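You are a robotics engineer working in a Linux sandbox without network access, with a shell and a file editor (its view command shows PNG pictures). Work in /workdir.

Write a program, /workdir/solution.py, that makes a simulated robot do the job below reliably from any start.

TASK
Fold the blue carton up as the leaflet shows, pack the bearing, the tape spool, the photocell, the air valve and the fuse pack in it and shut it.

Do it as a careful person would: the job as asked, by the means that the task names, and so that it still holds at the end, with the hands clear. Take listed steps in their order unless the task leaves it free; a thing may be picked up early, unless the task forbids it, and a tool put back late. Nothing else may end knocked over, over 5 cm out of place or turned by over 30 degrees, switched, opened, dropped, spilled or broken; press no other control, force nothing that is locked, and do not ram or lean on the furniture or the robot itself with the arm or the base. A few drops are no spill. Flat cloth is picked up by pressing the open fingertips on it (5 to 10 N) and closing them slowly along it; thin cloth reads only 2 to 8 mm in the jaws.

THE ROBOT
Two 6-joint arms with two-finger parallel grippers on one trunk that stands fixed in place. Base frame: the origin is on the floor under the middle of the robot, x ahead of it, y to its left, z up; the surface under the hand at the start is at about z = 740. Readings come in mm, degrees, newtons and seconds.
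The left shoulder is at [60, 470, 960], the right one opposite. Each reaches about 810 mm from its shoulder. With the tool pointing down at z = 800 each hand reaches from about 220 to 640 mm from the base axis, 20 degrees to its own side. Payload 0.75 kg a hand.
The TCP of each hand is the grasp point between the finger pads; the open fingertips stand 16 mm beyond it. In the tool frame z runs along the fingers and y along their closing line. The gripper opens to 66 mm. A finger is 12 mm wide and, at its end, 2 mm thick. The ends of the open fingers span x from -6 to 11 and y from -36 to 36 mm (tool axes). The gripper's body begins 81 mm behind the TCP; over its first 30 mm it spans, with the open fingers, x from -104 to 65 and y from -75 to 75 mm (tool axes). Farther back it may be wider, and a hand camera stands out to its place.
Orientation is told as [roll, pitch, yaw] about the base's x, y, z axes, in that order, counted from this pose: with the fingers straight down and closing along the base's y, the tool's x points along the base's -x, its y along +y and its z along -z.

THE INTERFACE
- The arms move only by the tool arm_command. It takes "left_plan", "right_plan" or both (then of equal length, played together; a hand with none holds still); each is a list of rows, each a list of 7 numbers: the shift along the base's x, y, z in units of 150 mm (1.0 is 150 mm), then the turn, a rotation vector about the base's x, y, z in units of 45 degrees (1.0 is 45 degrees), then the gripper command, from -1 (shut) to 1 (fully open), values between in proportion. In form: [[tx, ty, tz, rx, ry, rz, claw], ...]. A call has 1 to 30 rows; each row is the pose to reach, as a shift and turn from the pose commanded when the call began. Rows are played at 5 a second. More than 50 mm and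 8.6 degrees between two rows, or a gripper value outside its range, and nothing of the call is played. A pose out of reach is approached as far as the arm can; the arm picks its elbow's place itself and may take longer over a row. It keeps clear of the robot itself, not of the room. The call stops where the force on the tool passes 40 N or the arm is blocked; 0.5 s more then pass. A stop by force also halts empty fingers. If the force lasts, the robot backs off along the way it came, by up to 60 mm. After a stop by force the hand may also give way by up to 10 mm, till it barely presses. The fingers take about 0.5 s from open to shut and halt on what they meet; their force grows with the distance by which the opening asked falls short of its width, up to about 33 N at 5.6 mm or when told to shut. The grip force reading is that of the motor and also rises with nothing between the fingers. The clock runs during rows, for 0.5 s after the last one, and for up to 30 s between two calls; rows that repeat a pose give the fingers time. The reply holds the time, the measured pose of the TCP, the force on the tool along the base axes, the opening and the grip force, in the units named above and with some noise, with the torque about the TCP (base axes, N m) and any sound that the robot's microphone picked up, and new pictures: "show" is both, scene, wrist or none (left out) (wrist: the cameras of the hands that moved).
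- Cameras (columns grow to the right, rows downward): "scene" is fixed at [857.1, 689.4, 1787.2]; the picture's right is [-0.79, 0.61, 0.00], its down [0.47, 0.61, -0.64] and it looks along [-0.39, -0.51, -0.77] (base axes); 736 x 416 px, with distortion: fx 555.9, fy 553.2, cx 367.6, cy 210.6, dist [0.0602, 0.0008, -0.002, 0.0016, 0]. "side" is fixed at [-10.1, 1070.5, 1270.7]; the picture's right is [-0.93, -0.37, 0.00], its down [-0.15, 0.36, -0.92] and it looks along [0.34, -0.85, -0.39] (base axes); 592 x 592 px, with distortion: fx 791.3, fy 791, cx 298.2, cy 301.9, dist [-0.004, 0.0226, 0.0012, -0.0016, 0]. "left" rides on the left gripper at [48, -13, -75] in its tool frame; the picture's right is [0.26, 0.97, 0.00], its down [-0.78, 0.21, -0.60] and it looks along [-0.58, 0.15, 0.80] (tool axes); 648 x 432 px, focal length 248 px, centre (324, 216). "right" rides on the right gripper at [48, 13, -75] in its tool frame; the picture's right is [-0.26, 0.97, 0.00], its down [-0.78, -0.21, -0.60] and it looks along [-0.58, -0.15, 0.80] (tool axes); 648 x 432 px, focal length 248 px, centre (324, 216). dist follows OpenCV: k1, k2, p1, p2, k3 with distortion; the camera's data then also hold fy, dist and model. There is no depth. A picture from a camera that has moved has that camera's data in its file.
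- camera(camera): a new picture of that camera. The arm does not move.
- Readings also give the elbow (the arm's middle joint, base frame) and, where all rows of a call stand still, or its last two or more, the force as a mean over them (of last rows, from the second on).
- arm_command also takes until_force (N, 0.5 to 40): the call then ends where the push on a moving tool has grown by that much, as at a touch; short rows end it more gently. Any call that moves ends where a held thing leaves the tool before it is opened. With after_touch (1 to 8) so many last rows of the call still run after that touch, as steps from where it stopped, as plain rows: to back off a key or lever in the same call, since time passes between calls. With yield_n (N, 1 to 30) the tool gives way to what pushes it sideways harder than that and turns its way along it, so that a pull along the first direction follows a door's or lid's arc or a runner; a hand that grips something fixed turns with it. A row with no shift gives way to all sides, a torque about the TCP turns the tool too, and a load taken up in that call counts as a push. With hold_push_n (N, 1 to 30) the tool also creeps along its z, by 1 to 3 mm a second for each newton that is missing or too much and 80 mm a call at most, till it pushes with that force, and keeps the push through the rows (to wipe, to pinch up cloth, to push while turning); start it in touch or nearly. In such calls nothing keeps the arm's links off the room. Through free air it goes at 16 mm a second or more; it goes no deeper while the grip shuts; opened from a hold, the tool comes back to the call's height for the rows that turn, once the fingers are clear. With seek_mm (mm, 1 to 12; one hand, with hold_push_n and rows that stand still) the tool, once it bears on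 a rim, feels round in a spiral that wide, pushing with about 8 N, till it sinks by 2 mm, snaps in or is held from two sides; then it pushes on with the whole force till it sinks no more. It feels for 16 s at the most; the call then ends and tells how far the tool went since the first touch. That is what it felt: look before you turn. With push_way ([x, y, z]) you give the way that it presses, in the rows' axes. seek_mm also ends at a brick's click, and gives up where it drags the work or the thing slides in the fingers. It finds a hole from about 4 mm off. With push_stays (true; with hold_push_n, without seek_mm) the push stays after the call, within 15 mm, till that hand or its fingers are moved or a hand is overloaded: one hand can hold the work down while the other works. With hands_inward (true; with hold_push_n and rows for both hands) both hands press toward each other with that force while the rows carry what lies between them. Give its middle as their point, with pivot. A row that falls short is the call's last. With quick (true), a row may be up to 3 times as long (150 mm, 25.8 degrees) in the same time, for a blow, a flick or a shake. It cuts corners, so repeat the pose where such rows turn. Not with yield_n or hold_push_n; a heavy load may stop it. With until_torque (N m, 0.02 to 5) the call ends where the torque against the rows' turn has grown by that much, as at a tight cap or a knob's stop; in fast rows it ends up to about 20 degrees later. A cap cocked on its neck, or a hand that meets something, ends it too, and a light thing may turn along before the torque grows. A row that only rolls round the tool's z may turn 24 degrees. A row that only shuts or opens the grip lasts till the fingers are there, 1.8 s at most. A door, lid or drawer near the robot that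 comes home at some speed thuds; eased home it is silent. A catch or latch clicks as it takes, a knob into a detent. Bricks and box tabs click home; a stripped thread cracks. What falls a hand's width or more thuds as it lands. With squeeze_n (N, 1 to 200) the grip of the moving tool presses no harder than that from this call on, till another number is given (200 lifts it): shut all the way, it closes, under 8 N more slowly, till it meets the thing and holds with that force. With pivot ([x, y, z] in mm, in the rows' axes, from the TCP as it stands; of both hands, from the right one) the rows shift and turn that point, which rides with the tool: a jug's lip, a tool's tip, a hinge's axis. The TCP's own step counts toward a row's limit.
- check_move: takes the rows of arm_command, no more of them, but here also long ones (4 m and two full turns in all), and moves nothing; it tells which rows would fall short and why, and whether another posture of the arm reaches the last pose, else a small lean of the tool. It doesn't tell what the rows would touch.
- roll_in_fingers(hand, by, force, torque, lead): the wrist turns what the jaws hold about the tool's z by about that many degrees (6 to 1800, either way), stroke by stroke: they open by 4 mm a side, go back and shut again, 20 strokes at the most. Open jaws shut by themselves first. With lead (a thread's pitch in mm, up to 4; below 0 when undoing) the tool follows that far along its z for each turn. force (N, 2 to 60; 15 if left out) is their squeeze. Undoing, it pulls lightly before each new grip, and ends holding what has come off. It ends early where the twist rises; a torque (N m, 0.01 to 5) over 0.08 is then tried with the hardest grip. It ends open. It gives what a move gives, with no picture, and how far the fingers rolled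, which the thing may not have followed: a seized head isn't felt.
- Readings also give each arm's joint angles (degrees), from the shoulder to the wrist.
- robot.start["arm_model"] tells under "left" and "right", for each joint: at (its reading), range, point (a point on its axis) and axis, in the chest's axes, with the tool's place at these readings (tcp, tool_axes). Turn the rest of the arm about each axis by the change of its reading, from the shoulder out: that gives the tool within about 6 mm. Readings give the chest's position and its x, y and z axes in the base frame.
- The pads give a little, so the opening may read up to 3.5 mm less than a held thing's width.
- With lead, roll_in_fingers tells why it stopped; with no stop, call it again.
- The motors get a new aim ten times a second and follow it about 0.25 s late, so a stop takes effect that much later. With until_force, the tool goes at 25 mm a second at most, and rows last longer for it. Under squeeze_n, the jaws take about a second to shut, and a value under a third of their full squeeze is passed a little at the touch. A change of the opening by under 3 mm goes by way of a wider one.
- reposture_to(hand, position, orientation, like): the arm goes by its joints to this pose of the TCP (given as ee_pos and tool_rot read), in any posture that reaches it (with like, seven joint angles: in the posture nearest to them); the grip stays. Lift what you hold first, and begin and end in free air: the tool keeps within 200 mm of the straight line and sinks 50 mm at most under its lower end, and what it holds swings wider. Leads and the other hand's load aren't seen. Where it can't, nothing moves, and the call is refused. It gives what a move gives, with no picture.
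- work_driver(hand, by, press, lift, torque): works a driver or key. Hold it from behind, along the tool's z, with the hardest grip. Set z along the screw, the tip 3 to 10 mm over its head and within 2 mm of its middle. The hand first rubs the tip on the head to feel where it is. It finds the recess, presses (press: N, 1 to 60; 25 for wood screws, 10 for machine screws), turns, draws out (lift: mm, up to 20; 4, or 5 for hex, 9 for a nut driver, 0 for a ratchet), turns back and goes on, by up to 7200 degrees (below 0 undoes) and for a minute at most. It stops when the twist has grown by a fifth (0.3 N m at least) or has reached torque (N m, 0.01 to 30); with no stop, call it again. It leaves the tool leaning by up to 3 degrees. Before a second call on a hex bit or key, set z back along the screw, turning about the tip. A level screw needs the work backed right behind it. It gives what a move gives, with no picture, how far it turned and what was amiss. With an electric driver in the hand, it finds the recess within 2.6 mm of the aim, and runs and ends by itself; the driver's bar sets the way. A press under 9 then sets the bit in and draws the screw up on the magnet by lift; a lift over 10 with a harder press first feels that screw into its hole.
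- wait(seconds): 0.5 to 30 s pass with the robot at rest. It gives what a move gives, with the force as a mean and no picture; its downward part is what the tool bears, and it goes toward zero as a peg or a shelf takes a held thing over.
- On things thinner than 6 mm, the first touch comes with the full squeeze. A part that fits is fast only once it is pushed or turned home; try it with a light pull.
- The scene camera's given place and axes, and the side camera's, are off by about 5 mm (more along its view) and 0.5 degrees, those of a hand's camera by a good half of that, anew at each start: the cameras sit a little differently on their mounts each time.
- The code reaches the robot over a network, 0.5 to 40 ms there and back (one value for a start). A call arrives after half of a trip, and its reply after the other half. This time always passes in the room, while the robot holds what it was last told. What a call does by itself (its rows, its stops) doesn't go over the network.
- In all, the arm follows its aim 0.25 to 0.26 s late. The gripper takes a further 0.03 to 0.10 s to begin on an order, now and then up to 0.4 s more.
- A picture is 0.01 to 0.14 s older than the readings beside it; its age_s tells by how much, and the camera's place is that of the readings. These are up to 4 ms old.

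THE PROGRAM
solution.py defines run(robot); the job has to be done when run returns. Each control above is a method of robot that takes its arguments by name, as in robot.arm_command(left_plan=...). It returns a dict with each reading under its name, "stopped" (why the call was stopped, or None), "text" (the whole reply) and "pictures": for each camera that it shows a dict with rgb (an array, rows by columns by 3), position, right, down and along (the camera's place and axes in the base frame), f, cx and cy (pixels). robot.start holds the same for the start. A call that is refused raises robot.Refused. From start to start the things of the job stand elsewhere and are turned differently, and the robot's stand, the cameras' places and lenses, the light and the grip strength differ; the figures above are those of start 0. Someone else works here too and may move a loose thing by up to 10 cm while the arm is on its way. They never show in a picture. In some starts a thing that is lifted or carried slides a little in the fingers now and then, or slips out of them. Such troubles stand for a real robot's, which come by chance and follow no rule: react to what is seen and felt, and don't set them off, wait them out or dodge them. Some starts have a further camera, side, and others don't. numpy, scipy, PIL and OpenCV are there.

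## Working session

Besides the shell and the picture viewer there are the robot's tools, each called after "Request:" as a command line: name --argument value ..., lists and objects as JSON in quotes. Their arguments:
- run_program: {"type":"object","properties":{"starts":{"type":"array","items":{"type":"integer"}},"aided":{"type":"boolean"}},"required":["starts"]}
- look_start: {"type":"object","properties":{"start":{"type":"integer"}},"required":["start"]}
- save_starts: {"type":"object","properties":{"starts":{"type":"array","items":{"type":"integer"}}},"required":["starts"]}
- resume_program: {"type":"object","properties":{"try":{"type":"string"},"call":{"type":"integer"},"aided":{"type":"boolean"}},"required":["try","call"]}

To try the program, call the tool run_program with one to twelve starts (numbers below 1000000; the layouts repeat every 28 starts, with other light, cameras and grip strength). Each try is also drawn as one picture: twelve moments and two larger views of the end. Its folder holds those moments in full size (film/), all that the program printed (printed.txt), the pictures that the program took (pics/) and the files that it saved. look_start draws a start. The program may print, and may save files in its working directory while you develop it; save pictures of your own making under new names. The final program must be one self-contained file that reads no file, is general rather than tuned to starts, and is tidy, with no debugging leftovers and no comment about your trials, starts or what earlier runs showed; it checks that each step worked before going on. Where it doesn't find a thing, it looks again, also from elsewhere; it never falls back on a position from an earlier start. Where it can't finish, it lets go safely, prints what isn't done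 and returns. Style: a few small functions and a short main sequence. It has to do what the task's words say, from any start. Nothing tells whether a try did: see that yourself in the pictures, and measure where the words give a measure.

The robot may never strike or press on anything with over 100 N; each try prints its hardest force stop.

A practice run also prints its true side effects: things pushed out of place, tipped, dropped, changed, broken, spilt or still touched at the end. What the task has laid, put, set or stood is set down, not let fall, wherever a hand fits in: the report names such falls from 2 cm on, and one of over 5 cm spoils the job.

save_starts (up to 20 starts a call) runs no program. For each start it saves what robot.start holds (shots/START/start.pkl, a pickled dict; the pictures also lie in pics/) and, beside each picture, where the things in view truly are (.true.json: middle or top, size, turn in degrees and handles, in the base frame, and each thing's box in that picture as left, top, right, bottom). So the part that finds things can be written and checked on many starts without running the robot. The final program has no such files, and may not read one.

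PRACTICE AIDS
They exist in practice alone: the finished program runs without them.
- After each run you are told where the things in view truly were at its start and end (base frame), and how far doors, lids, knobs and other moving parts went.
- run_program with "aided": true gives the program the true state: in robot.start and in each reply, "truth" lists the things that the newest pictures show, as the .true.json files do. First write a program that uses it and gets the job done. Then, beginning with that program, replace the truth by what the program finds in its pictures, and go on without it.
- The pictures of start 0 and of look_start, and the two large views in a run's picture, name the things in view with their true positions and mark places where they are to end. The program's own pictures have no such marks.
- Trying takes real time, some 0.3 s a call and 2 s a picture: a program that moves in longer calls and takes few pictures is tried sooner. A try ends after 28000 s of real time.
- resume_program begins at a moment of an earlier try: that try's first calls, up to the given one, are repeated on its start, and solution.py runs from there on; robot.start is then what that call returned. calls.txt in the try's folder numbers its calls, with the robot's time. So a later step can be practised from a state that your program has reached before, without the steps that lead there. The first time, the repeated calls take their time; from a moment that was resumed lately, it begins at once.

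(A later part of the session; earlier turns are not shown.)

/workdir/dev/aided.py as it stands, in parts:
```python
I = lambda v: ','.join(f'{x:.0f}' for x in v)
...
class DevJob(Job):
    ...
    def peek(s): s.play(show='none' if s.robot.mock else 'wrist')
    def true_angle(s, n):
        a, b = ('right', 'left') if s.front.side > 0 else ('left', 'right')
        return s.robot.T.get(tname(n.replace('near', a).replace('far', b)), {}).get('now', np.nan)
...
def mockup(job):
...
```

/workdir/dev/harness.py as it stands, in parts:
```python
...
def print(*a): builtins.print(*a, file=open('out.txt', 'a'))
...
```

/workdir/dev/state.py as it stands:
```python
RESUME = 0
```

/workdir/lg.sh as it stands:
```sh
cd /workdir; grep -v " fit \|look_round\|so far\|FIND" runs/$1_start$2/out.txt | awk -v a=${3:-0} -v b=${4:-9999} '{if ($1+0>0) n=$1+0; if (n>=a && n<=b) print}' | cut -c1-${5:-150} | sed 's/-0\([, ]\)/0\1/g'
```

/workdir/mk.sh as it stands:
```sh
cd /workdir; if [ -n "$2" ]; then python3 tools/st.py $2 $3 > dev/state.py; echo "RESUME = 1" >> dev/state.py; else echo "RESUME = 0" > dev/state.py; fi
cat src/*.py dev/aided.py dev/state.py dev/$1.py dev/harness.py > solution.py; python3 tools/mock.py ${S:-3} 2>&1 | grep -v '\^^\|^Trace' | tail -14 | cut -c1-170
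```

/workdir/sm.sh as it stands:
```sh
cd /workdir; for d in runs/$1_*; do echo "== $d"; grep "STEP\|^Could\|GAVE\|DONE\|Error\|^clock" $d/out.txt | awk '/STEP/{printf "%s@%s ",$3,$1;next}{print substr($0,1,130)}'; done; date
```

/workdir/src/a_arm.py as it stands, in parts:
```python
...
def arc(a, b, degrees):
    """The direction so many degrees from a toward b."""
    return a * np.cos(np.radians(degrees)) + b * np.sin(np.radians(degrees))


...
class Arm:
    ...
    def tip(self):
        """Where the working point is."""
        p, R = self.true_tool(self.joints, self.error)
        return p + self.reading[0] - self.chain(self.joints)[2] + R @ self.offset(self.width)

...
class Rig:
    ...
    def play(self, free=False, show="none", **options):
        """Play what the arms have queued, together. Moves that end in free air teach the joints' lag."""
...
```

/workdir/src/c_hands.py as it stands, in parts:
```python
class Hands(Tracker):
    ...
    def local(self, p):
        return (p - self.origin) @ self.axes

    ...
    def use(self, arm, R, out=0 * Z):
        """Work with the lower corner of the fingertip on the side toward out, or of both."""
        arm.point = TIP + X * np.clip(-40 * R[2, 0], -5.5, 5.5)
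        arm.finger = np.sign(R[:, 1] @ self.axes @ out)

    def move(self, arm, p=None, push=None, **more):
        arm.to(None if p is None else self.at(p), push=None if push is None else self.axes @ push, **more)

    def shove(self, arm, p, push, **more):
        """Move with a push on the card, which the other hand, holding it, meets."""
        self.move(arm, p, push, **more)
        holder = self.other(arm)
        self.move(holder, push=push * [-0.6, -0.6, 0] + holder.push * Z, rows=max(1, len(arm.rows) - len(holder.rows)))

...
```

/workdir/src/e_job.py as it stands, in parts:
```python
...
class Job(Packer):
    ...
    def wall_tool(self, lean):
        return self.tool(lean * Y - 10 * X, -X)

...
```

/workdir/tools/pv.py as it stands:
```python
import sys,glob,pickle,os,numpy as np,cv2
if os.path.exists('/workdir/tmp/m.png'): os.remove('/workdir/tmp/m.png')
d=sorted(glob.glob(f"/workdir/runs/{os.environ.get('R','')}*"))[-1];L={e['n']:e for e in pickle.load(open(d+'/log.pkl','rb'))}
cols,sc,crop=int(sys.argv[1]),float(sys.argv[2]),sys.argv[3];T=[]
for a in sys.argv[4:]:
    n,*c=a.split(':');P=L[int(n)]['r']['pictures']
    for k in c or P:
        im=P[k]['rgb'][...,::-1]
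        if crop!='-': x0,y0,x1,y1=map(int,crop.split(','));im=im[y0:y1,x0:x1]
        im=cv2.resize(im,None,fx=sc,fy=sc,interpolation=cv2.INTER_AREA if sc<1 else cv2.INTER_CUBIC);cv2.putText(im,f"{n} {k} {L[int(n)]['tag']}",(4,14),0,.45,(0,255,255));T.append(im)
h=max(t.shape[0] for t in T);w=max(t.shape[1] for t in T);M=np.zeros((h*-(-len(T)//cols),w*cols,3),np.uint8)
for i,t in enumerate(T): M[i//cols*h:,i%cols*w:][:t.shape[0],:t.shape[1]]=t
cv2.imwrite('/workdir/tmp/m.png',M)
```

Request:
run_program --starts '[3,8,20,0]' --aided true

```text
start 3: the program ran to its end; ended at 83 s after 29 calls; force stops 2, the hardest at 40 N; side effects: none; picture: runs/057_start3/film.png
truly, at the start (base frame, mm): blue carton middle [396.0, 20.0, 741.0], turned 173.0 degrees; bearing middle [374.0, 360.0, 749.0], turned -137.0 degrees; blue carton inside top [396.0, 19.0, 743.0], turned 173.0 degrees; tape spool middle [529.0, 282.0, 749.0], turned 66.0 degrees; photocell middle [266.0, 235.0, 749.0], turned -103.0 degrees; air valve middle [468.0, -368.0, 750.0], turned -5.0 degrees; fuse pack middle [299.0, -407.0, 749.0], turned -82.0 degrees; blue carton right front ear middle [291.0, 142.0, 741.0], turned to -0.0 degrees (shut 90.0, open 0.0); blue carton front wall middle [410.0, 125.0, 741.0], turned to -0.0 degrees (shut 90.0, open 0.0); blue carton wall top middle [414.0, 152.0, 741.0], turned to -0.0 degrees (shut 90.0, open 0.0); blue carton inner wall middle [417.0, 179.0, 741.0], turned to 0.0 degrees (shut 90.0, open 0.0); blue carton right side middle [277.0, 36.0, 741.0], turned to 0.0 degrees (shut 90.0, open 0.0); blue carton right lid wing middle [260.0, -173.0, 741.0], turned to 0.0 degrees (shut 90.0, open 0.0); blue carton lid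 middle [370.0, -184.0, 741.0], turned to 0.0 degrees (shut 90.0, open 0.0); blue carton back wall middle [383.0, -85.0, 741.0], turned to -0.0 degrees (shut 90.0, open 0.0); blue carton right back ear middle [263.0, -68.0, 741.0], turned to 0.0 degrees (shut 90.0, open 0.0)
truly, at the end (base frame, mm): blue carton middle [391.0, 19.0, 742.0], turned 173.0 degrees; bearing middle [374.0, 360.0, 749.0], turned -137.0 degrees; blue carton inside top [391.0, 17.0, 743.0], turned 173.0 degrees; tape spool middle [529.0, 282.0, 749.0], turned 66.0 degrees; photocell middle [266.0, 235.0, 749.0], turned -103.0 degrees; air valve middle [473.0, -403.0, 750.0], turned -4.0 degrees; fuse pack middle [299.0, -407.0, 749.0], turned -82.0 degrees; blue carton left back ear middle [498.0, -100.0, 742.0], turned to 0.0 degrees (shut 90.0, open 0.0); blue carton right front ear middle [284.0, 140.0, 742.0], turned to 0.0 degrees (shut 90.0, open 0.0); blue carton left lid wing middle [476.0, -202.0, 742.0], turned to -0.0 degrees (shut 90.0, open 0.0); blue carton inner wall middle [410.0, 178.0, 742.0], turned to 0.0 degrees (shut 90.0, open 0.0); blue carton wall top middle [407.0, 151.0, 742.0], turned to 0.0 degrees (shut 90.0, open 0.0); blue carton front wall middle [404.0, 124.0, 742.0], turned to 0.0 degrees (shut 90.0, open 0.0); blue carton back wall middle [379.0, -86.0, 742.0], turned to -0.0 degrees (shut 90.0, open 0.0); blue carton lid middle [367.0, -186.0, 742.0], turned to 0.0 degrees (shut 90.0, open 0.0); blue carton left side middle [511.0, 4.0, 742.0], turned to -0.1 degrees (shut 90.0, open 0.0)
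truly, parts that move: blue carton right front ear turns from 90 (shut) to 0 (open) degrees: -0 at the start, -0 to -0 on the way, 0 at the end; blue carton front wall turns from 90 (shut) to 0 (open) degrees: -0 at the start, -0 to -0 on the way, 0 at the end; blue carton wall top turns from 90 (shut) to 0 (open) degrees: -0 at the start, -0 to -0 on the way, 0 at the end; blue carton inner wall turns from 90 (shut) to 0 (open) degrees: 0 at the start, 0 to 0 on the way, 0 at the end; blue carton right side turns from 90 (shut) to 0 (open) degrees: 0 at the start, 0 to 0 on the way, -0 at the end; blue carton right lid wing turns from 90 (shut) to 0 (open) degrees: 0 at the start, 0 to 0 on the way, 0 at the end; blue carton lid turns from 90 (shut) to 0 (open) degrees: 0 at the start, 0 to 0 on the way, 0 at the end; blue carton back wall turns from 90 (shut) to 0 (open) degrees: -0 at the start, -0 to -0 on the way, -0 at the end

start 8: the program ran to its end; ended at 365 s after 132 calls; force stops 1, the hardest at 40 N; side effects: none; picture: runs/057_start8/film.png
truly, at the start (base frame, mm): blue carton middle [462.0, 4.0, 741.0], turned 167.0 degrees; bearing middle [310.0, 318.0, 749.0], turned -162.0 degrees; blue carton inside top [462.0, 3.0, 743.0], turned 167.0 degrees; tape spool middle [392.0, 268.0, 749.0], turned 166.0 degrees; photocell middle [677.0, 280.0, 749.0], turned 93.0 degrees; air valve middle [406.0, -379.0, 750.0], turned 75.0 degrees; fuse pack middle [498.0, -388.0, 749.0], turned -138.0 degrees; blue carton right front ear middle [370.0, 137.0, 741.0], turned to -0.0 degrees (shut 90.0, open 0.0); blue carton right side middle [345.0, 32.0, 741.0], turned to 0.0 degrees (shut 90.0, open 0.0); blue carton front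 wall middle [487.0, 107.0, 741.0], turned to -0.0 degrees (shut 90.0, open 0.0); blue carton wall top middle [493.0, 134.0, 741.0], turned to -0.0 degrees (shut 90.0, open 0.0); blue carton inner wall middle [499.0, 160.0, 741.0], turned to 0.0 degrees (shut 90.0, open 0.0); blue carton right back ear middle [321.0, -70.0, 741.0], turned to 0.0 degrees (shut 90.0, open 0.0); blue carton right lid wing middle [306.0, -174.0, 741.0], turned to 0.0 degrees (shut 90.0, open 0.0); blue carton back wall middle [438.0, -99.0, 741.0], turned to -0.0 degrees (shut 90.0, open 0.0); blue carton lid middle [414.0, -196.0, 741.0], turned to 0.0 degrees (shut 90.0, open 0.0)
truly, at the end (base frame, mm): blue carton middle [403.0, 17.0, 741.0], turned 179.0 degrees; bearing middle [310.0, 318.0, 749.0], turned -162.0 degrees; blue carton inside top [403.0, 15.0, 743.0], turned 179.0 degrees; tape spool middle [392.0, 268.0, 749.0], turned 166.0 degrees; photocell middle [677.0, 280.0, 749.0], turned 93.0 degrees; air valve middle [406.0, -379.0, 750.0], turned 75.0 degrees; fuse pack middle [498.0, -388.0, 749.0], turned -138.0 degrees; blue carton right back ear middle [328.0, -60.0, 770.0], turned to 89.9 degrees (shut 90.0, open 0.0); blue carton right front ear middle [333.0, 98.0, 770.0], turned to 85.8 degrees (shut 90.0, open 0.0); blue carton left front ear middle [478.0, 97.0, 771.0], turned to 83.5 degrees (shut 90.0, open 0.0); blue carton left back ear middle [478.0, -66.0, 771.0], turned to 82.9 degrees (shut 90.0, open 0.0); blue carton front wall middle [405.0, 123.0, 742.0], turned to 0.3 degrees (shut 90.0, open 0.0); blue carton wall top middle [405.0, 150.0, 742.0], turned to -0.2 degrees (shut 90.0, open 0.0); blue carton back wall middle [401.0, -89.0, 742.0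], turned to 0.0 degrees (shut 90.0, open 0.0); blue carton inner wall middle [406.0, 177.0, 742.0], turned to -0.2 degrees (shut 90.0, open 0.0); blue carton right side middle [303.0, 18.0, 765.0], turned to 80.6 degrees (shut 90.0, open 0.0)
truly, parts that move: blue carton right front ear turns from 90 (shut) to 0 (open) degrees: -0 at the start, -54.8 to 168.1 on the way, 85.8 at the end; blue carton right side turns from 90 (shut) to 0 (open) degrees: 0 at the start, 0 to 154.8 on the way, 80.6 at the end; blue carton front wall turns from 90 (shut) to 0 (open) degrees: -0 at the start, -0 to 0.6 on the way, 0.3 at the end; blue carton wall top turns from 90 (shut) to 0 (open) degrees: -0 at the start, -0.7 to -0 on the way, -0.2 at the end; blue carton inner wall turns from 90 (shut) to 0 (open) degrees: 0 at the start, -0.6 to 0 on the way, -0.2 at the end; blue carton right back ear turns from 90 (shut) to 0 (open) degrees: 0 at the start, -54.7 to 172 on the way, 89.9 at the end; blue carton right lid wing turns from 90 (shut) to 0 (open) degrees: 0 at the start, 0 to 0 on the way, 0 at the end; blue carton back wall turns from 90 (shut) to 0 (open) degrees: -0 at the start, -0 to 0.2 on the way, 0 at the end

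start 20: the program ran to its end; ended at 70 s after 24 calls; force stops 2, the hardest at 43 N; side effects: none; picture: runs/057_start20/film.png
truly, at the start (base frame, mm): blue carton middle [381.0, -75.0, 741.0], turned 8.0 degrees; bearing middle [306.0, 414.0, 749.0], turned -148.0 degrees; blue carton inside top [381.0, -74.0, 743.0], turned 8.0 degrees; tape spool middle [399.0, 374.0, 749.0], turned -29.0 degrees; photocell middle [542.0, 328.0, 749.0], turned -20.0 degrees; air valve middle [288.0, -320.0, 750.0], turned 106.0 degrees; fuse pack middle [400.0, -410.0, 749.0], turned -151.0 degrees; blue carton left side middle [262.0, -92.0, 741.0], turned to 0.0 degrees (shut 90.0, open 0.0); blue carton front wall middle [396.0, -180.0, 741.0], turned to -0.0 degrees (shut 90.0, open 0.0); blue carton left front ear middle [277.0, -199.0, 741.0], turned to -0.0 degrees (shut 90.0, open 0.0); blue carton wall top middle [400.0, -207.0, 741.0], turned to -0.0 degrees (shut 90.0, open 0.0); blue carton lid middle [352.0, 129.0, 741.0], turned to 0.0 degrees (shut 90.0, open 0.0); blue carton inner wall middle [404.0, -234.0, 741.0], turned to 0.0 degrees (shut 90.0, open 0.0); blue carton lid flap middle [338.0, 224.0, 741.0], turned to 0.0 degrees (shut 90.0, open 0.0); blue carton left lid wing middle [242.0, 116.0, 741.0], turned to 0.0 degrees (shut 90.0, open 0.0); blue carton back wall middle [366.0, 29.0, 741.0], turned to -0.0 degrees (shut 90.0, open 0.0)
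truly, at the end (base frame, mm): blue carton middle [378.0, -74.0, 742.0], turned 8.0 degrees; bearing middle [306.0, 414.0, 749.0], turned -148.0 degrees; blue carton inside top [377.0, -72.0, 743.0], turned 8.0 degrees; tape spool middle [399.0, 374.0, 749.0], turned -29.0 degrees; photocell middle [542.0, 328.0, 749.0], turned -20.0 degrees; air valve middle [288.0, -320.0, 750.0], turned 106.0 degrees; fuse pack middle [400.0, -410.0, 749.0], turned -151.0 degrees; blue carton right back ear middle [483.0, 46.0, 742.0], turned to 0.1 degrees (shut 90.0, open 0.0); blue carton left front ear middle [272.0, -197.0, 742.0], turned to 0.0 degrees (shut 90.0, open 0.0); blue carton right lid wing middle [459.0, 148.0, 741.0], turned to 0.0 degrees (shut 90.0, open 0.0); blue carton inner wall middle [399.0, -233.0, 742.0], turned to -0.0 degrees (shut 90.0, open 0.0); blue carton wall top middle [395.0, -206.0, 742.0], turned to -0.0 degrees (shut 90.0, open 0.0); blue carton front wall middle [392.0, -179.0, 742.0], turned to 0.0 degrees (shut 90.0, open 0.0); blue carton back wall middle [364.0, 31.0, 742.0], turned to -0.0 degrees (shut 90.0, open 0.0); blue carton lid middle [350.0, 130.0, 741.0], turned to 0.0 degrees (shut 90.0, open 0.0); blue carton right side middle [497.0, -58.0, 742.0], turned to -0.0 degrees (shut 90.0, open 0.0)
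truly, parts that move: blue carton left side turns from 90 (shut) to 0 (open) degrees: 0 at the start, 0 to 0 on the way, 0 at the end; blue carton front wall turns from 90 (shut) to 0 (open) degrees: -0 at the start, -0 to -0 on the way, 0 at the end; blue carton left front ear turns from 90 (shut) to 0 (open) degrees: -0 at the start, -0 to -0 on the way, 0 at the end; blue carton wall top turns from 90 (shut) to 0 (open) degrees: -0 at the start, -0 to -0 on the way, -0 at the end; blue carton lid turns from 90 (shut) to 0 (open) degrees: 0 at the start, 0 to 0 on the way, 0 at the end; blue carton inner wall turns from 90 (shut) to 0 (open) degrees: 0 at the start, 0 to 0 on the way, -0 at the end; blue carton lid flap turns from 90 (shut) to 0 (open) degrees: 0 at the start, 0 to 0 on the way, 0 at the end; blue carton left lid wing turns from 90 (shut) to 0 (open) degrees: 0 at the start, 0 to 0 on the way, 0 at the end

start 0: the program ran to its end; ended at 326 s after 110 calls; force stops 1, the hardest at 40 N; side effects: none; picture: runs/057_start0/film.png
truly, at the start (base frame, mm): blue carton middle [452.0, 33.0, 741.0], turned 154.0 degrees; bearing middle [345.0, 330.0, 749.0], turned 102.0 degrees; blue carton inside top [451.0, 32.0, 743.0], turned 154.0 degrees; tape spool middle [496.0, 269.0, 749.0], turned -50.0 degrees; photocell middle [323.0, 240.0, 749.0], turned 54.0 degrees; air valve middle [385.0, -416.0, 750.0], turned -107.0 degrees; fuse pack middle [590.0, -228.0, 749.0], turned 32.0 degrees; blue carton right front ear middle [392.0, 183.0, 741.0], turned to -0.0 degrees (shut 90.0, open 0.0); blue carton right side middle [344.0, 87.0, 741.0], turned to 0.0 degrees (shut 90.0, open 0.0); blue carton front wall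 middle [499.0, 128.0, 741.0], turned to -0.0 degrees (shut 90.0, open 0.0); blue carton wall top middle [511.0, 153.0, 741.0], turned to -0.0 degrees (shut 90.0, open 0.0); blue carton inner wall middle [523.0, 177.0, 741.0], turned to 0.0 degrees (shut 90.0, open 0.0); blue carton lid middle [360.0, -151.0, 741.0], turned to 0.0 degrees (shut 90.0, open 0.0); blue carton right lid wing middle [259.0, -105.0, 741.0], turned to 0.0 degrees (shut 90.0, open 0.0); blue carton lid flap middle [317.0, -237.0, 741.0], turned to 0.0 degrees (shut 90.0, open 0.0); blue carton back wall middle [405.0, -61.0, 741.0], turned to -0.0 degrees (shut 90.0, open 0.0)
truly, at the end (base frame, mm): blue carton middle [399.0, 7.0, 741.0], turned 177.0 degrees; bearing middle [345.0, 330.0, 749.0], turned 102.0 degrees; blue carton inside top [399.0, 5.0, 743.0], turned 177.0 degrees; tape spool middle [496.0, 269.0, 749.0], turned -50.0 degrees; photocell middle [449.0, 374.0, 749.0], turned 54.0 degrees; air valve middle [385.0, -416.0, 750.0], turned -107.0 degrees; fuse pack middle [590.0, -228.0, 749.0], turned 32.0 degrees; blue carton inner wall middle [406.0, 119.0, 810.0], turned to 5.7 degrees (shut 90.0, open 0.0); blue carton wall top middle [406.0, 118.0, 783.0], turned to 29.7 degrees (shut 90.0, open 0.0); blue carton front wall middle [405.0, 103.0, 761.0], turned to 52.2 degrees (shut 90.0, open 0.0); blue carton left front ear middle [477.0, 84.0, 771.0], turned to 82.5 degrees (shut 90.0, open 0.0); blue carton right back ear middle [321.0, -68.0, 770.0], turned to 89.6 degrees (shut 90.0, open 0.0); blue carton right front ear middle [332.0, 90.0, 770.0], turned to 87.0 degrees (shut 90.0, open 0.0); blue carton left back ear middle [471.0, -79.0, 771.0], turned to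 83.6 degrees (shut 90.0, open 0.0); blue carton back wall middle [394.0, -99.0, 742.0], turned to 0.0 degrees (shut 90.0, open 0.0); blue carton right side middle [299.0, 12.0, 765.0], turned to 80.5 degrees (shut 90.0, open 0.0)
truly, parts that move: blue carton right front ear turns from 90 (shut) to 0 (open) degrees: -0 at the start, -50.6 to 169.5 on the way, 87 at the end; blue carton right side turns from 90 (shut) to 0 (open) degrees: 0 at the start, 0 to 153.8 on the way, 80.5 at the end; blue carton front wall turns from 90 (shut) to 0 (open) degrees: -0 at the start, -0 to 96.5 on the way, 52.2 at the end; blue carton wall top turns from 90 (shut) to 0 (open) degrees: -0 at the start, -0.2 to 63.1 on the way, 29.7 at the end; blue carton inner wall turns from 90 (shut) to 0 (open) degrees: 0 at the start, -0.1 to 17.8 on the way, 5.7 at the end; blue carton lid turns from 90 (shut) to 0 (open) degrees: 0 at the start, -0.1 to 0.2 on the way, -0 at the end; blue carton right lid wing turns from 90 (shut) to 0 (open) degrees: 0 at the start, 0 to 0 on the way, 0 at the end; blue carton lid flap turns from 90 (shut) to 0 (open) degrees: 0 at the start, 0 to 0 on the way, 0 at the end
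```

```bash
cd /workdir && sh sm.sh 057
```

```text
== runs/057_start0
0@0 1@13 2@16 3@42 4@48 5@61 Could not fold and latch the front wall: the front wall does not stay up
Could not fold and latch the front wall: stopped in row 10 (left hand): the force on the tool passed its limit at 40 N (the readin
GAVE UP
clock 325.6
== runs/057_start20
0@0 1@8 Could not bring the blank within reach: stopped in row 13 (right hand): the force on the tool passed its limit at 40 N (the readin
Could not bring the blank within reach: stopped in row 12 (right hand): the force on the tool passed its limit at 43 N (the readin
GAVE UP
clock 69.6
== runs/057_start3
0@0 1@13 Could not bring the blank within reach: stopped in row 13 (left hand): the force on the tool passed its limit at 40 N (the reading
Could not bring the blank within reach: stopped in row 14 (left hand): the force on the tool passed its limit at 40 N (the reading
GAVE UP
clock 83.1
== runs/057_start8
0@0 1@8 Could not bring the blank within reach: stopped in row 13 (left hand): the force on the tool passed its limit at 40 N (the reading
2@23 3@48 4@54 5@67 Could not fold and latch the front wall: the front wall does not stay up
Could not fold and latch the front wall: the front wall does not stay up
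GAVE UP
clock 365.2
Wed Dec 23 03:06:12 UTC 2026
```

```bash
cd /workdir && sh lg.sh 057 3 13 16 130; sh lg.sh 057 20 8 11 130; sh lg.sh 057 0 13 76 140 | sed 's/ w[0-9]*\/[0-9]*//g'
```

```text
13 put r -129,413,79 e 1,3,0 F -2,0,-4 w66/0
13 STEP 1 bring the blank within reach 37.7
14 slide r -110,142,81 e 0,1,0 F 9,9,0 w66/0 l 98,-142,81 e 0,0,0 F -5,6,-2 w66/0
14 FIT l ok (204, 182) pose 402,23,173 err 6,3,0 wob 0,0,0
15 slide r -104,150,1 e 6,9,0 F -1,-1,3 w0/24 l 90,-175,2 e -8,-33,1 F 0,0,0 w0/0
15    !! stopped in row 13 (left hand): the force on the tool passed its limit at 40 N (the readings are from after the stop); the
Could not bring the blank within reach: stopped in row 13 (left hand): the force on the tool passed its limit at 40 N (the reading
16 let_go l 91,-178,115 e 1,-3,-5 F 1,0,-5 w10/0
8 STEP 1 bring the blank within reach 14.0
9 slide r 97,-142,80 e -1,0,-1 F -6,5,-3 w66/0 l -110,143,80 e 0,2,-1 F 8,10,0 w66/0
9 FIT l ok (126, 125) pose 380,-75,8 err -1,0,0 wob 0,0,0
10 slide r 104,-229,3 e 6,-87,2 F -2,1,-1 w0/0 l -82,100,1 e 28,-41,0 F 4,2,2 w0/17
10    !! stopped in row 13 (right hand): the force on the tool passed its limit at 40 N (the readings are from after the stop); th
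Could not bring the blank within reach: stopped in row 13 (right hand): the force on the tool passed its limit at 40 N (the readin
11 let_go l -84,102,114 e -2,2,-6 F -2,-1,-5 w10/0
13 put l 154,-298,80 e 1,0,1 F -4,-1,-4
13 STEP 1 bring the blank within reach 39.3
14 slide r -109,141,80 e 1,0,-1 F 6,11,0 l 98,-142,82 e 0,0,1 F 9,-1,0
14 FIT l ok (165, 148) pose 456,34,154 err 4,1,0 wob 0,0,-0
15 slide r -114,147,1 e -4,6,0 F 9,9,5 l 90,-146,2 e -8,-4,1 F -6,4,-2
16 slide r -110,145,74 e 0,4,-7 F -2,-2,-4 l 97,-141,81 e -1,1,0 F -1,2,-4 [402, 6, 742, 177, 0]
16 FIT l ok (203, 182) pose 406,6,178 err 4,0,1 wob 0,0,-0
16 STEP 2 fold the sides up 51.6
17 hold_base r -2,327,131 e -2,-3,1 F -7,-2,-1
18 hold l -9,9,46 e 1,-1,1 F 7,-6,3
19 hold l -8,9,5 e 2,-1,1 F 8,-8,20
20 fold r 150,38,73 e -1,-2,1 F 2,5,2 [402, 6, 741, 177, 0]
20 FIT r ok (130, 129) pose 407,7,177 err 5,1,0 wob 0,0,0 ns 3/0 nfe -1/0 nbe -0/0
21 sweep r 153,42,-5 e 3,2,-6 F 1,0,5
22 sweep r 141,41,-6 e -4,1,-1 F 15,12,5 l -9,10,5 e 0,0,0 F 1,-9,21
23 sweep r 62,36,24 e 4,-4,6 F 9,11,18 l -13,11,5 e -4,1,0 F -1,0,16 [408, 4, 741, 178, 0] rs=145 rbe=-21 rfe=-21
24 sweep r 59,36,19 e 1,-4,2 F 9,3,21 rs=154 rbe=-50 rfe=-51
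25 fold r 149,38,73 e -1,-2,1 F 3,7,2 l -12,11,5 e -4,1,1 F 0,0,18 rs=81 rbe=-31 rfe=-31
25 FIT r ok (95, 95) pose 412,4,178 err 4,0,0 wob 0,0,0 ns 82/81 nfe -30/-31 nbe 0/-31
26 pull r 0,329,133 e 0,-1,3 F 3,1,-1
27 pull l 98,-23,24 e 1,-3,-1 F 0,-2,4
28 pull l 96,-20,109 e -1,0,-1 F 1,1,-4 [394, 8, 742, 180, 0]
28 FIT l ok (240, 237) pose 395,9,180 err 1,1,0 wob 0,0,0 ns 84/81 nfe -30/-31 nbe -30/-31
29 hold_base r 0,330,131 e 0,0,1 F 0,0,1
30 hold l -10,9,43 e 0,-1,-2 F 6,-5,3
31 hold l -12,10,4 e -2,0,0 F 2,-4,19
32 fold r -151,40,71 e -1,0,-1 F 13,7,2 [394, 7, 741, 180, 0]
32 FIT r ok (117, 117) pose 397,8,180 err 3,1,0 wob 0,0,0 fs 5/0 ffe -2/0 fbe 0/0
33 sweep r -151,39,2 e -1,-1,1 F 13,8,12
34 sweep r -144,41,2 e 0,1,1 F -16,-3,-3 l -10,9,4 e -2,0,-1 F 12,-5,19
35 sweep r -48,36,14 e 11,-4,-10 F -5,-4,-1 l -8,11,4 e 0,2,0 F 2,-1,17 [392, 5, 741, 178, 0] ls=10
36 sweep r -38,41,5 e 20,1,-19 F -2,3,8
37 fold r -149,40,72 e 2,0,0 F 8,5,3 l -8,11,4 e 0,2,0 F 1,1,16
37 FIT r ok (121, 119) pose 395,6,178 err 3,1,0 wob 0,0,0 fs 15/10 ffe -2/0 fbe 0/0
38 sweep r -151,39,2 e -1,-1,1 F 3,3,12
39 sweep r -142,37,2 e 3,-3,0 F -15,-1,1 l -10,8,4 e -1,2,-1 F 6,1,16
40 sweep r -66,40,30 e -8,0,7 F -7,-2,10 l -10,8,4 e -1,2,0 F 3,2,14 ls=139 lbe=-7 lfe=-7
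41 sweep r -67,44,23 e -9,4,0 F -10,0,18 [391, 6, 741, 178, 0] ls=146 lbe=-25 lfe=-25
42 fold r -151,39,72 e 0,-1,0 F 12,7,1 l -10,8,4 e 0,2,0 F 4,-3,16 ls=77 lbe=-10 lfe=-10
42 FIT r ok (96, 100) pose 395,6,178 err 4,0,0 wob 0,0,0 fs 77/77 ffe -10/-10 fbe -0/-10
42 STEP 3 fold the back ears in 128.2
43 fold_ear r -98,125,70 e 2,1,-6 F -5,-1,0
43 FIT r ok (185, 167) pose 395,7,178 err 4,1,0 wob 0,0,0 fs 76/77 fbe -10/-10
44 fold_ear r -82,35,13 e -1,0,2 F 8,5,3
45 fold_ear r -100,125,77 e 0,0,1 F 7,5,1 lbe=84 ls=64 lfe=-9
45 FIT r ok (194, 184) pose 395,7,178 err 4,1,0 wob 0,0,0 fs 63/64 fbe 80/84
46 fold_ear r 99,125,76 e -1,1,0 F 1,2,1
46 FIT r ok (185, 179) pose 396,7,178 err 5,1,0 wob 0,0,0 ns 81/81 nbe -31/-31
47 fold_ear r 73,38,12 e -8,3,1 F -4,1,2
48 fold_ear r 98,122,78 e -2,-2,2 F 0,-1,2 rbe=90
48 FIT r ok (215, 211) pose 396,6,178 err 5,0,0 wob 0,0,0 ns 82/81 nbe 88/90
48 STEP 4 fold the front ears in 154.5
49 hold_base l 1,-231,129 e 1,-1,-1 F 3,-1,1
50 hold r 1,40,47 e 1,0,2 F -1,0,3
51 hold r 0,38,4 e 0,-2,0 F 3,5,19
52 fold_ear l -98,-124,77 e 2,1,1 F 7,-4,2 [392, 7, 741, 178, 0]
52 FIT l ok (140, 130) pose 396,6,178 err 4,-1,0 wob 0,0,0 fs 64/64 ffe -9/-9
53 fold_ear l -80,-36,13 e 1,0,2 F 10,-5,3
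54 fold_ear l -99,-124,77 e 1,0,1 F 8,-3,2 lfe=82
54 FIT l ok (137, 128) pose 397,6,178 err 5,-1,0 wob 0,0,0 fs 65/65 ffe 82/82
55 right_side l -97,-28,36 e 1,2,0 F -12,7,-4
56 fold_ear l -99,-126,75 e 1,-1,-1 F -2,1,2 ls=77
56 FIT l ok (148, 141) pose 398,7,178 err 6,0,0 wob 0,0,0 fs 79/77 ffe 83/82
57 fold_ear l 99,-125,77 e -1,-1,1 F -1,1,3
57 FIT l ok (228, 223) pose 396,6,178 err 4,-1,0 wob 0,0,0 ns 82/81 nfe -31/-31
58 fold_ear l 83,-32,11 e 2,3,0 F -6,6,-4
59 fold_ear l 99,-124,77 e -1,0,1 F -1,0,3 rfe=87 rs=66
59 FIT l ok (194, 190) pose 395,6,178 err 3,-1,0 wob 0,0,0 ns 67/66 nfe 87/87
60 right_side l 96,-31,37 e -2,-1,1 F 7,-5,2
61 fold_ear l 100,-125,77 e 0,0,1 F 4,-4,2 rs=81
61 FIT l ok (232, 227) pose 395,6,178 err 3,-1,0 wob 0,0,0 ns 83/81 nfe 88/87
61 STEP 5 fold and latch the front wall 205.3
62 fold l -1,-187,74 e -1,1,2 F -2,1,3
62 FIT l ok (83, 83) pose 396,7,178 err 4,0,0 wob 0,0,0 fw -1/0
63 sweep l -1,-191,1 e -1,-2,0 F 3,-4,15
64 sweep r -1,38,4 e -1,-3,0 F 2,8,19 l -1,-182,1 e -1,1,0 F 5,-10,8
65 sweep r -1,38,4 e -1,-3,0 F 2,5,16 l 9,-134,79 e 10,13,0 F 0,0,-5 [392, 8, 741, 178, 0]
66 sweep l 8,-133,80 e 9,13,1 F -1,0,-5
67 fold r -1,38,4 e -1,-3,0 F 1,1,18 l 0,-188,73 e 0,1,1 F -1,0,4
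67 FIT l ok (83, 82) pose 397,7,178 err 5,-1,0 wob 0,0,0 fw -1/-0
68 sweep l -1,-190,1 e -1,-1,0 F 1,-2,12
69 sweep r 0,39,4 e -1,-3,0 F 1,7,19 l 1,-181,2 e 1,1,0 F 3,-10,5
70 sweep r 0,39,4 e -1,-3,0 F 1,4,17 l 9,-132,80 e 8,14,1 F 0,0,-5
71 sweep l 9,-132,81 e 8,14,2 F 0,0,-5
72 fold r 0,38,4 e -1,-3,0 F 0,0,16 l -3,-189,73 e -3,0,1 F -2,2,4
72 FIT l ok (86, 86) pose 397,8,178 err 5,0,0 wob 0,0,0 fw -1/0
73 sweep l -1,-189,1 e -1,-1,0 F 0,-2,15
74 sweep r 0,39,4 e -1,-3,0 F 0,5,17 l 3,-181,2 e 3,2,0 F 6,-10,5
75 sweep r 0,39,4 e -1,-3,0 F -1,4,15 l 11,-132,81 e 10,14,2 F 0,0,-5
76 sweep l 10,-132,83 e 9,14,4 F 1,-2,-3
```

```bash
cd /workdir && python3 - <<'E'
import pickle,numpy as np
np.set_printoptions(precision=1,suppress=True,linewidth=200)
L={e['n']:e for e in pickle.load(open('/workdir/runs/057_start20/log.pkl','rb'))}
for n in (10,):
    k=L[n]['kw'];print(np.hstack([np.array(k['right_plan']),np.array(k['left_plan'])])*np.tile([150]*3+[45]*3+[1],2), L[n]['r']['clock']-L[n-1]['r']['clock'])
print(L[9]['r']['text'][:900]);print(L[10]['r']['text'])
E
cat runs/057_start20/printed.txt | head; sed -n 9,12p runs/057_start20/calls.txt | cut -c1-200
```

```text
[[ -5.3  -4.  -21.7  -0.7   0.8   0.1   0.5   3.    3.6 -18.3   0.1   0.1  -0.    0.5]
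 [ -8.9  -6.5 -37.1  -0.7   0.8   0.1   0.    6.9   6.8 -33.7   0.1   0.1  -0.    0. ]
 [-12.5  -9.  -52.4  -0.7   0.8   0.1  -0.5  10.8   9.9 -49.    0.1   0.1  -0.1  -0.5]
 [-16.1 -11.4 -67.7  -0.7   0.8   0.1  -1.   15.2  12.6 -63.7   0.1   0.   -0.1  -1. ]
 [-16.2 -11.3 -77.2  -0.7   0.9   0.2  -1.   14.7  13.  -73.9   0.2   0.1  -0.1  -1. ]
 [-16.2 -11.2 -86.6  -0.7   0.9   0.2  -1.   14.8  12.9 -83.4   0.2   0.1  -0.1  -1. ]
 [-17.2 -12.2 -88.   -0.9   1.1   0.2  -1.   13.1  14.4 -87.9   0.5   0.5  -0.1  -1. ]
 [-18.2 -13.2 -89.4  -1.1   1.3   0.2  -1.   11.5  15.9 -92.3   0.9   0.9  -0.1  -1. ]
 [-10.6  -6.3 -87.4  -0.7   0.9   0.3  -1.    8.8   4.6 -73.8  -0.5  -0.4   0.1  -1. ]
 [ -5.6  -1.9 -86.8  -0.7   0.8   0.4  -1.    3.   -0.9 -72.8  -0.6  -0.5  -0.1  -1. ]
 [ -0.6   2.5 -86.3  -0.6   0.7   0.3  -1.   -2.8  -6.4 -71.8  -0.8  -0.5  -0.2  -1. ]
 [ -0.8   2.4 -85.3  -0.5   0.6   0.5  -1.   -2.9  -6.5 -71.7  -0.8  -0.5  -0.1  -1. ]
 [ -2.   11.6 -86.1  -0.6   0.7   1.7  -1.    2.8   1.4 -71.8  -0.5  -0.3   0.8  -1. ]
 [ -2.6  20.2 -86.1  -0.6   0.6   2.7  -1.    7.    7.6 -71.9  -0.3  -0.1   1.5  -1. ]
 [ -3.2  28.8 -86.   -0.6   0.6   3.7  -1.   11.6  13.3 -71.9  -0.2   0.    2.3  -1. ]
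 [ -3.7  37.4 -85.9  -0.6   0.6   4.6  -1.   16.1  19.1 -71.9  -0.2   0.1   3.   -1. ]
 [ -4.2  46.  -85.8  -0.6   0.6   5.6  -1.   20.6  24.8 -71.9  -0.1   0.1   3.7  -1. ]
 [ -4.7  54.7 -85.8  -0.6   0.6   6.5  -1.   25.1  30.4 -71.9  -0.1   0.2   4.4  -1. ]
 [ -5.2  63.4 -85.7  -0.6   0.5   7.3  -1.   29.6  36.1 -71.9  -0.1   0.2   5.1  -1. ]
 [ -5.7  72.2 -85.6  -0.6   0.5   8.2  -1.   34.   41.7 -71.9  -0.    0.2   5.8  -1. ]
 [ -6.1  80.9 -85.5  -0.6   0.5   9.   -1.   38.4  47.2 -71.9  -0.1   0.2   6.5  -1. ]] 3.5
clock: 27.1
left_ee_pos: [473.1, 71.5, 834.0]
left_tool_rot: [1.5, -2.4, -47.6]
left_ft_force: [-9.2, 8.4, 0.4]
left_moment: [0.1, 0.05, -0.03]
left_gripper_width: 66.0
left_gripper_force: 0.3
left_joint angles: [44.5, 51.7, 0.0, 50.9, -1.4, 75.0, -2.8]
left_elbow: [254.2, 279.1, 1098.9]
right_ee_pos: [308.5, -227.3, 833.9]
right_tool_rot: [-0.5, 0.1, 41.1]
right_ft_force: [4.7, 6.1, -2.8]
right_moment: [-0.16, 0.11, 0.01]
right_gripper_width: 66.0
right_gripper_force: 0.0
right_joint angles: [44.6, 13.5, 0.0, 119.4, -0.6, 47.3, 3.9]
right_elbow: [151.0, -380.1, 1237.9]
left joints allow a turn about the tool's z of: [170.0, -170.0]
right joints allow a turn about the tool's z of: [170.0, -180.0]
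chest position: [0.1, 0.2, 959.9]
chest axes: [[1.0, 0.0, 0.0], [0.0, 1.0, 0.0], [0.0, 0.0, 1.0]]
clock: 30.6
left_ee_pos: [483.7, 80.2, 755.2]
left_tool_rot: [1.5, -2.9, -46.3]
left_ft_force: [-4.2, 2.3, 2.0]
left_moment: [-0.01, -0.1, -0.03]
left_gripper_width: 0.0
left_gripper_force: 16.8
left_joint angles: [43.1, 58.5, 0.0, 53.3, -1.5, 65.3, -2.6]
left_elbow: [269.9, 274.0, 1066.2]
right_ee_pos: [297.2, -235.4, 756.6]
right_tool_rot: [-0.2, 2.3, 41.5]
right_ft_force: [1.6, 1.3, -1.0]
right_moment: [0.02, -0.05, -0.03]
right_gripper_width: 0.0
right_gripper_force: 0.1
right_joint angles: [44.8, 24.6, 0.0, 122.6, -0.2, 35.2, 3.4]
right_elbow: [186.8, -344.1, 1208.0]
left joints allow a turn about the tool's z of: [170.0, -170.0]
right joints allow a turn about the tool's z of: [170.0, -180.0]
chest position: [-0.0, 0.2, 959.9]
chest axes: [[1.0, 0.0, 0.0001], [0.0, 1.0, 0.0], [-0.0001, 0.0, 1.0]]
stops so far: 1, the hardest at 40 N
stopped in row 13 (right hand): the force on the tool passed its limit at 40 N (the readings are from after the stop); the commanded pose is now the measured one
9 27.1 s arm_command
10 30.6 s arm_command
11 33.1 s arm_command
12 35.3 s arm_command
```

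```bash
cd /workdir && cat > dev/h3.py <<'E'
def trial(j, arm, name, out, width, edge, R, force, bite, stops):
    j.use(arm, R, out); j.move(arm, edge + 6 * out + 20 * Z, R=R)
    j.move(arm, edge + 6 * out, step=10); j.move(arm, push=-8 * Z, rows=2); j.play()
    edge = edge.copy(); edge[2] = j.local(arm.tip())[2]
    j.shove(arm, edge, -3 * Z - bite * out, rows=4); j.shove(arm, edge, -1 * Z - bite * out); j.peek()
    slack = j.local(arm.tip()) - edge; o = [j.robot.n, str(slack)]
    def go(angle): j.shove(arm, edge + slack + width * (arc(out, Z, angle) - out), force * min(1, angle / 13) * arc(Z, -out, angle) - bite * arc(out, Z, angle))
    for angle in (0, 2, 4, 6, 8, 12, 16):
        go(angle)
        if angle not in stops: continue
        j.peek(); d = j.local(arm.tip()) - edge - slack; a = j.true_angle(name)
        o.append(f'| {angle}: {I(d)} a{a:.1f} F{I(j.robot.last[arm.name+"_ft_force"] @ j.axes)}')
        if a < .5 and angle > 3: break
    j.shove(arm, edge + 32 * Z, 0 * Z, rows=2)
    return o
def main(j):
    if j.robot.mock: mockup(j)
    arm = j.front; j.robot.verbose = False; j.watched = []
    for k in ((7.6, range(20)), (7.6, (16,)), (11, range(20)), (11, (16,))):
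        print('T', k[0], *trial(j, arm, 'front wall', -Y, 101.1, np.array([0, -182.7, 1.]), j.wall_tool(12), 3.4, *k))
E
sh mk.sh h3 057_start0 62
```

```text
ok 78 calls 22 s
```

Request:
resume_program --try "057_start0" --call 62 --aided true

```text
start 0: the program ran to its end; ended at 238 s after 24 calls; force stops 0; side effects: kit box is still touched; kit box inner is still touched; picture: runs/058_start0/film.png
truly, at the start (base frame, mm): blue carton middle [452.0, 33.0, 741.0], turned 154.0 degrees; bearing middle [345.0, 330.0, 749.0], turned 102.0 degrees; blue carton inside top [451.0, 32.0, 743.0], turned 154.0 degrees; tape spool middle [496.0, 269.0, 749.0], turned -50.0 degrees; photocell middle [323.0, 240.0, 749.0], turned 54.0 degrees; air valve middle [385.0, -416.0, 750.0], turned -107.0 degrees; fuse pack middle [590.0, -228.0, 749.0], turned 32.0 degrees; blue carton right front ear middle [392.0, 183.0, 741.0], turned to -0.0 degrees (shut 90.0, open 0.0); blue carton right side middle [344.0, 87.0, 741.0], turned to 0.0 degrees (shut 90.0, open 0.0); blue carton front wall middle [499.0, 128.0, 741.0], turned to -0.0 degrees (shut 90.0, open 0.0); blue carton wall top middle [511.0, 153.0, 741.0], turned to -0.0 degrees (shut 90.0, open 0.0); blue carton inner wall middle [523.0, 177.0, 741.0], turned to 0.0 degrees (shut 90.0, open 0.0); blue carton lid middle [360.0, -151.0, 741.0], turned to 0.0 degrees (shut 90.0, open 0.0); blue carton right lid wing middle [259.0, -105.0, 741.0], turned to 0.0 degrees (shut 90.0, open 0.0); blue carton lid flap middle [317.0, -237.0, 741.0], turned to 0.0 degrees (shut 90.0, open 0.0); blue carton back wall middle [405.0, -61.0, 741.0], turned to -0.0 degrees (shut 90.0, open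 0.0)
truly, at the end (base frame, mm): blue carton middle [392.0, 7.0, 741.0], turned 178.0 degrees; bearing middle [345.0, 330.0, 749.0], turned 102.0 degrees; blue carton inside top [392.0, 6.0, 743.0], turned 178.0 degrees; tape spool middle [496.0, 269.0, 749.0], turned -50.0 degrees; photocell middle [449.0, 374.0, 749.0], turned 54.0 degrees; air valve middle [385.0, -416.0, 750.0], turned -107.0 degrees; fuse pack middle [590.0, -228.0, 749.0], turned 32.0 degrees; blue carton inner wall middle [398.0, 164.0, 760.0], turned to 9.0 degrees (shut 90.0, open 0.0); blue carton wall top middle [397.0, 140.0, 749.0], turned to 9.7 degrees (shut 90.0, open 0.0); blue carton front wall middle [396.0, 113.0, 745.0], turned to 7.4 degrees (shut 90.0, open 0.0); blue carton back wall middle [389.0, -98.0, 741.0], turned to 0.1 degrees (shut 90.0, open 0.0); blue carton right back ear middle [316.0, -68.0, 770.0], turned to 89.8 degrees (shut 90.0, open 0.0); blue carton left back ear middle [465.0, -76.0, 771.0], turned to 83.8 degrees (shut 90.0, open 0.0); blue carton left front ear middle [469.0, 87.0, 771.0], turned to 82.5 degrees (shut 90.0, open 0.0); blue carton right front ear middle [324.0, 89.0, 770.0], turned to 86.9 degrees (shut 90.0, open 0.0); blue carton right side middle [292.0, 11.0, 765.0], turned to 80.6 degrees (shut 90.0, open 0.0)
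truly, parts that move: blue carton right front ear turns from 90 (shut) to 0 (open) degrees: -0 at the start, -50.6 to 169.5 on the way, 86.9 at the end; blue carton right side turns from 90 (shut) to 0 (open) degrees: 0 at the start, 0 to 153.8 on the way, 80.6 at the end; blue carton front wall turns from 90 (shut) to 0 (open) degrees: -0 at the start, -0 to 7.7 on the way, 7.4 at the end; blue carton wall top turns from 90 (shut) to 0 (open) degrees: -0 at the start, -0.2 to 9.7 on the way, 9.7 at the end; blue carton inner wall turns from 90 (shut) to 0 (open) degrees: 0 at the start, -0.1 to 9 on the way, 9 at the end; blue carton lid turns from 90 (shut) to 0 (open) degrees: 0 at the start, -0.1 to 0.2 on the way, -0.1 at the end; blue carton right lid wing turns from 90 (shut) to 0 (open) degrees: 0 at the start, 0 to 0 on the way, 0 at the end; blue carton lid flap turns from 90 (shut) to 0 (open) degrees: 0 at the start, 0 to 0 on the way, 0 at the end
```

```bash
cd /workdir && cat $(ls -d runs/* | tail -1)/out.txt | cut -c1-300; python3 tools/pv.py 3 2 150,60,480,280 64:left 65:left 66:left
```

```text
64 trial [392, 8, 741, 178, 0]
67 trial [393, 8, 741, 178, 0] fw=3
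68 trial iw=2 wt=2
69 trial iw=3 wt=3 fw=5
70 trial iw=5 wt=6 fw=7
71 trial wt=0 fw=-0 iw=0
T 7.6 64 [ 0.1 -0.2  0. ] | 0: -0,0,-0 a-0.0 F6,-13,6 | 2: -0,0,0 a0.1 F-1,-6,-7 | 4: 0,-0,6 a2.6 F-1,-7,-6 | 6: -0,0,10 a3.6 F-2,-7,-6 | 8: -0,1,14 a5.0 F-1,-7,-5 | 12: -0,2,22 a7.3 F1,-7,-5 | 16: 9,23,32 a-0.0 F1,1,-5
74 trial iw=6 wt=7 fw=8
T 7.6 73 [ 0.6 -0.6  0.2] | 16: -0,5,30 a7.7 F0,-4,-6
76 trial [392, 8, 741, 178, 0] iw=-0 wt=-0 fw=0
78 trial fw=2
79 trial wt=1
80 trial iw=2 fw=4
81 trial [392, 7, 741, 178, 0] iw=4 wt=4
82 trial iw=6 wt=7 fw=6
83 trial iw=8 wt=9 fw=8
T 11 76 [1.5 0.  0.3] | 0: -0,0,-0 a0.4 F-6,-4,-5 | 2: -0,0,3 a2.2 F-6,-5,-6 | 4: -0,0,7 a3.1 F-5,-8,-6 | 6: -0,0,11 a4.2 F-3,-9,-6 | 8: -0,1,15 a4.8 F-3,-8,-4 | 12: -0,3,21 a6.1 F0,-10,-4 | 16: -0,5,28 a7.6 F0,-11,-5
85 trial iw=0 wt=0 fw=0
86 trial iw=9 wt=10 fw=7
T 11 85 [1.6 0.3 0.2] | 16: 0,5,28 a7.3 F2,-10,-4
clock 238.4
```

```bash
cd /workdir && sh lg.sh 050 20 205 226 150 | sed 's/ w[0-9]*\/[0-9]*//g' | grep "=" ; sh lg.sh 057 0 85 110 170 | sed 's/ w[0-9]*\/[0-9]*//g' | grep "=\|!!\|roll"; grep -l "roll" runs/*/out.txt; grep -h "=" runs/04[0-6]*/out.txt | grep -i "fw=\|wt=\|iw=" | cut -c1-170 | head -20
```

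```text
205 fold_ear r -100,-125,77 e 0,0,1 F 8,-4,2 rfe=83
207 fold_ear r -102,-124,78 e -2,0,2 F 0,-1,2 rs=81
210 fold_ear r 98,-122,79 e -2,2,3 F -1,0,3 [396, -7, 741, 0, 0] lfe=88 ls=68
212 fold_ear r 98,-125,77 e -2,-1,1 F 3,-3,2 ls=86
216 sweep r 1,-158,47 e 1,-1,1 F 1,-8,6 l 1,41,4 e 0,0,0 F 3,9,21 iw=38 wt=25
217 fold r -1,-188,73 e -1,1,1 F -1,1,4 l 1,40,4 e 0,0,0 F 5,6,21 [396, -8, 741, 0, 0] iw=15 wt=8
226 fold_front r 0,-110,80 e 0,0,0 F 0,1,3 [392, -12, 741, -2, 0] iw=70 wt=29 fw=52
103 sweep r 1,40,4 e 0,-1,0 F 5,9,20 l 4,-140,78 e 4,6,-1 F -1,-2,-4 [393, 10, 741, 178, 0] iw=10 wt=11 fw=44
105 fold r 1,39,4 e 0,-1,0 F 3,4,18 l -1,-188,73 e -1,1,1 F -1,0,4 iw=1 wt=1 fw=20
107    !! stopped in row 10 (left hand): the force on the tool passed its limit at 40 N (the readings are from after the stop); the commanded pose is now the measured one
108    !! stopped in row 1 (left hand): the force on the tool changed by as much as was asked; the commanded pose now lies on the row's line, as far along as the tool got
runs/033_start3/out.txt
runs/034_start3/out.txt
142 main r 0,-42,100 e 0,0,4 F 9,11,3 w66/0 lf=99 iw=100 l=69
141 main r 29,-46,86 e -1,1,1 F 6,11,2 w66/0 [388, 76, 742, -179, 0] iw=100 l=76
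153 close l 5,-55,47 e 5,-0,-3 F 7,-5,11 w0/26 [389, 75, 741, -179, 0] iw=99
142 close r 24,30,90 e 3,-5,15 F 10,13,11 w62/0 [391, 77, 741, -179, 0] iw=100
154 close l -15,-82,40 e -15,-27,-10 F 2,-16,5 w0/26 [409, 78, 744, -179, 2] lf=65 fw=91 l=81 rbe=93 lbe=93
155 close r 23,33,120 e -1,0,-0 F -0,1,-5 w61/0 [404, 62, 741, -180, 0] fw=90 l=60 lf=60 bw=81 rbe=90 llw=95
```

```bash
cd /workdir && grep "pry\|roll" runs/034_start3/out.txt | cut -c1-170 | head -24; sh lg.sh 057 0 105 108 170; grep -n "latch\|rock" dev/f[1-9].py | head -5
```

```text
57 pry l -0,-189,2 e -0,-1,1 F 1,-1,17 w66/0
58 pry r -1,42,2 e -1,1,-2 F 4,15,22 w0/26 l 1,-181,2 e 1,2,0 F 6,-19,2 w66/1
59 pry r -1,40,3 e -1,-1,-1 F 3,10,19 w0/26 l 21,-124,72 e 20,28,-2 F 0,-1,-5 w66/0 [402, 13, 741, 177, 0] wt=12 iw=2
60 roll r -1,40,3 e -1,-1,-1 F 2,1,20 w0/26 l -2,-201,46 e -2,-1,1 F -6,3,-4 w66/0
62 roll r -1,40,3 e -1,-1,-1 F -0,4,23 w0/25 l -0,-85,94 e -0,4,2 F 5,-6,2 w0/26 [403, 13, 741, 177, 0] iw=12 wt=30 fw=70 lfe=84
63 roll r -1,40,3 e -1,-1,-1 F 1,1,24 w0/26 l 3,-50,75 e 3,4,-4 F 6,-5,6 w38/1 iw=19 wt=39 fw=91 lfe=98 rfe=94
64 roll r -1,40,3 e -1,-1,-1 F 3,3,22 w0/26 l 3,-42,55 e 3,2,-5 F 2,-2,6 w45/0 wt=65 iw=24 lfe=102 rfe=97 ls=85
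65 roll r -1,40,3 e -1,-1,-1 F 4,3,23 w0/26 l 2,-45,32 e 2,0,-6 F 5,-5,4 w42/0 wt=88 iw=35 lfe=94 rfe=94 ls=89
66 roll r -1,40,3 e -1,-1,-1 F 3,3,22 w0/26 l 4,-52,21 e 4,0,-6 F -2,3,6 w34/1 iw=44 wt=97 fw=89 lfe=90 rfe=90
67 roll r -1,40,3 e -1,-1,-1 F 2,4,24 w0/26 l 3,-61,15 e 3,1,-4 F -1,4,6 w26/2 iw=62
68 roll r -1,40,3 e -1,-1,-1 F 3,4,22 w0/26 l 4,-66,15 e 4,8,-0 F -4,6,-4 w18/28 iw=83 wt=83
69 roll r -2,40,3 e -2,-1,-1 F 1,3,23 w0/26 l 3,-66,15 e 3,7,-0 F 12,-12,7 w17/25 iw=89 wt=78
70 roll l 3,-73,15 e 3,0,-0 F 0,-0,1 w40/1 [404, 13, 741, 177, 0] iw=75 fw=88 wt=76
71 roll l -1,-71,82 e -1,3,2 F -1,0,-4 w39/0 iw=46 wt=51 fw=50 lfe=82 rfe=87
105 fold r 1,39,4 e 0,-1,0 F 3,4,18 w0/25 l -1,-188,73 e -1,1,1 F -1,0,4 w66/0 iw=1 wt=1 fw=20
105 FIT l ok (84, 84) pose 397,9,178 err 4,-1,0 wob 0,0,0 fw 20/20
106 fold_front r 1,39,4 e  F 1,3,18 w0/25 l 1,-52,67 e  F 4,-4,6 w41/0
107 fold_front r -2,41,4 e -4,0,0 F 2,3,4 w0/25 l -3,-44,62 e -3,29,47 F -3,3,6 w46/0
107    !! stopped in row 10 (left hand): the force on the tool passed its limit at 40 N (the readings are from after the stop); the commanded pose is now the measured one
Could not fold and latch the front wall: stopped in row 10 (left hand): the force on the tool passed its limit at 40 N (the readings are from after the stop); the command
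108 let_go l -3,-56,58 e 1,11,54 F -2,3,3 w0/25
108    !! stopped in row 1 (left hand): the force on the tool changed by as much as was asked; the commanded pose now lies on the row's line, as far along as the tool got
```

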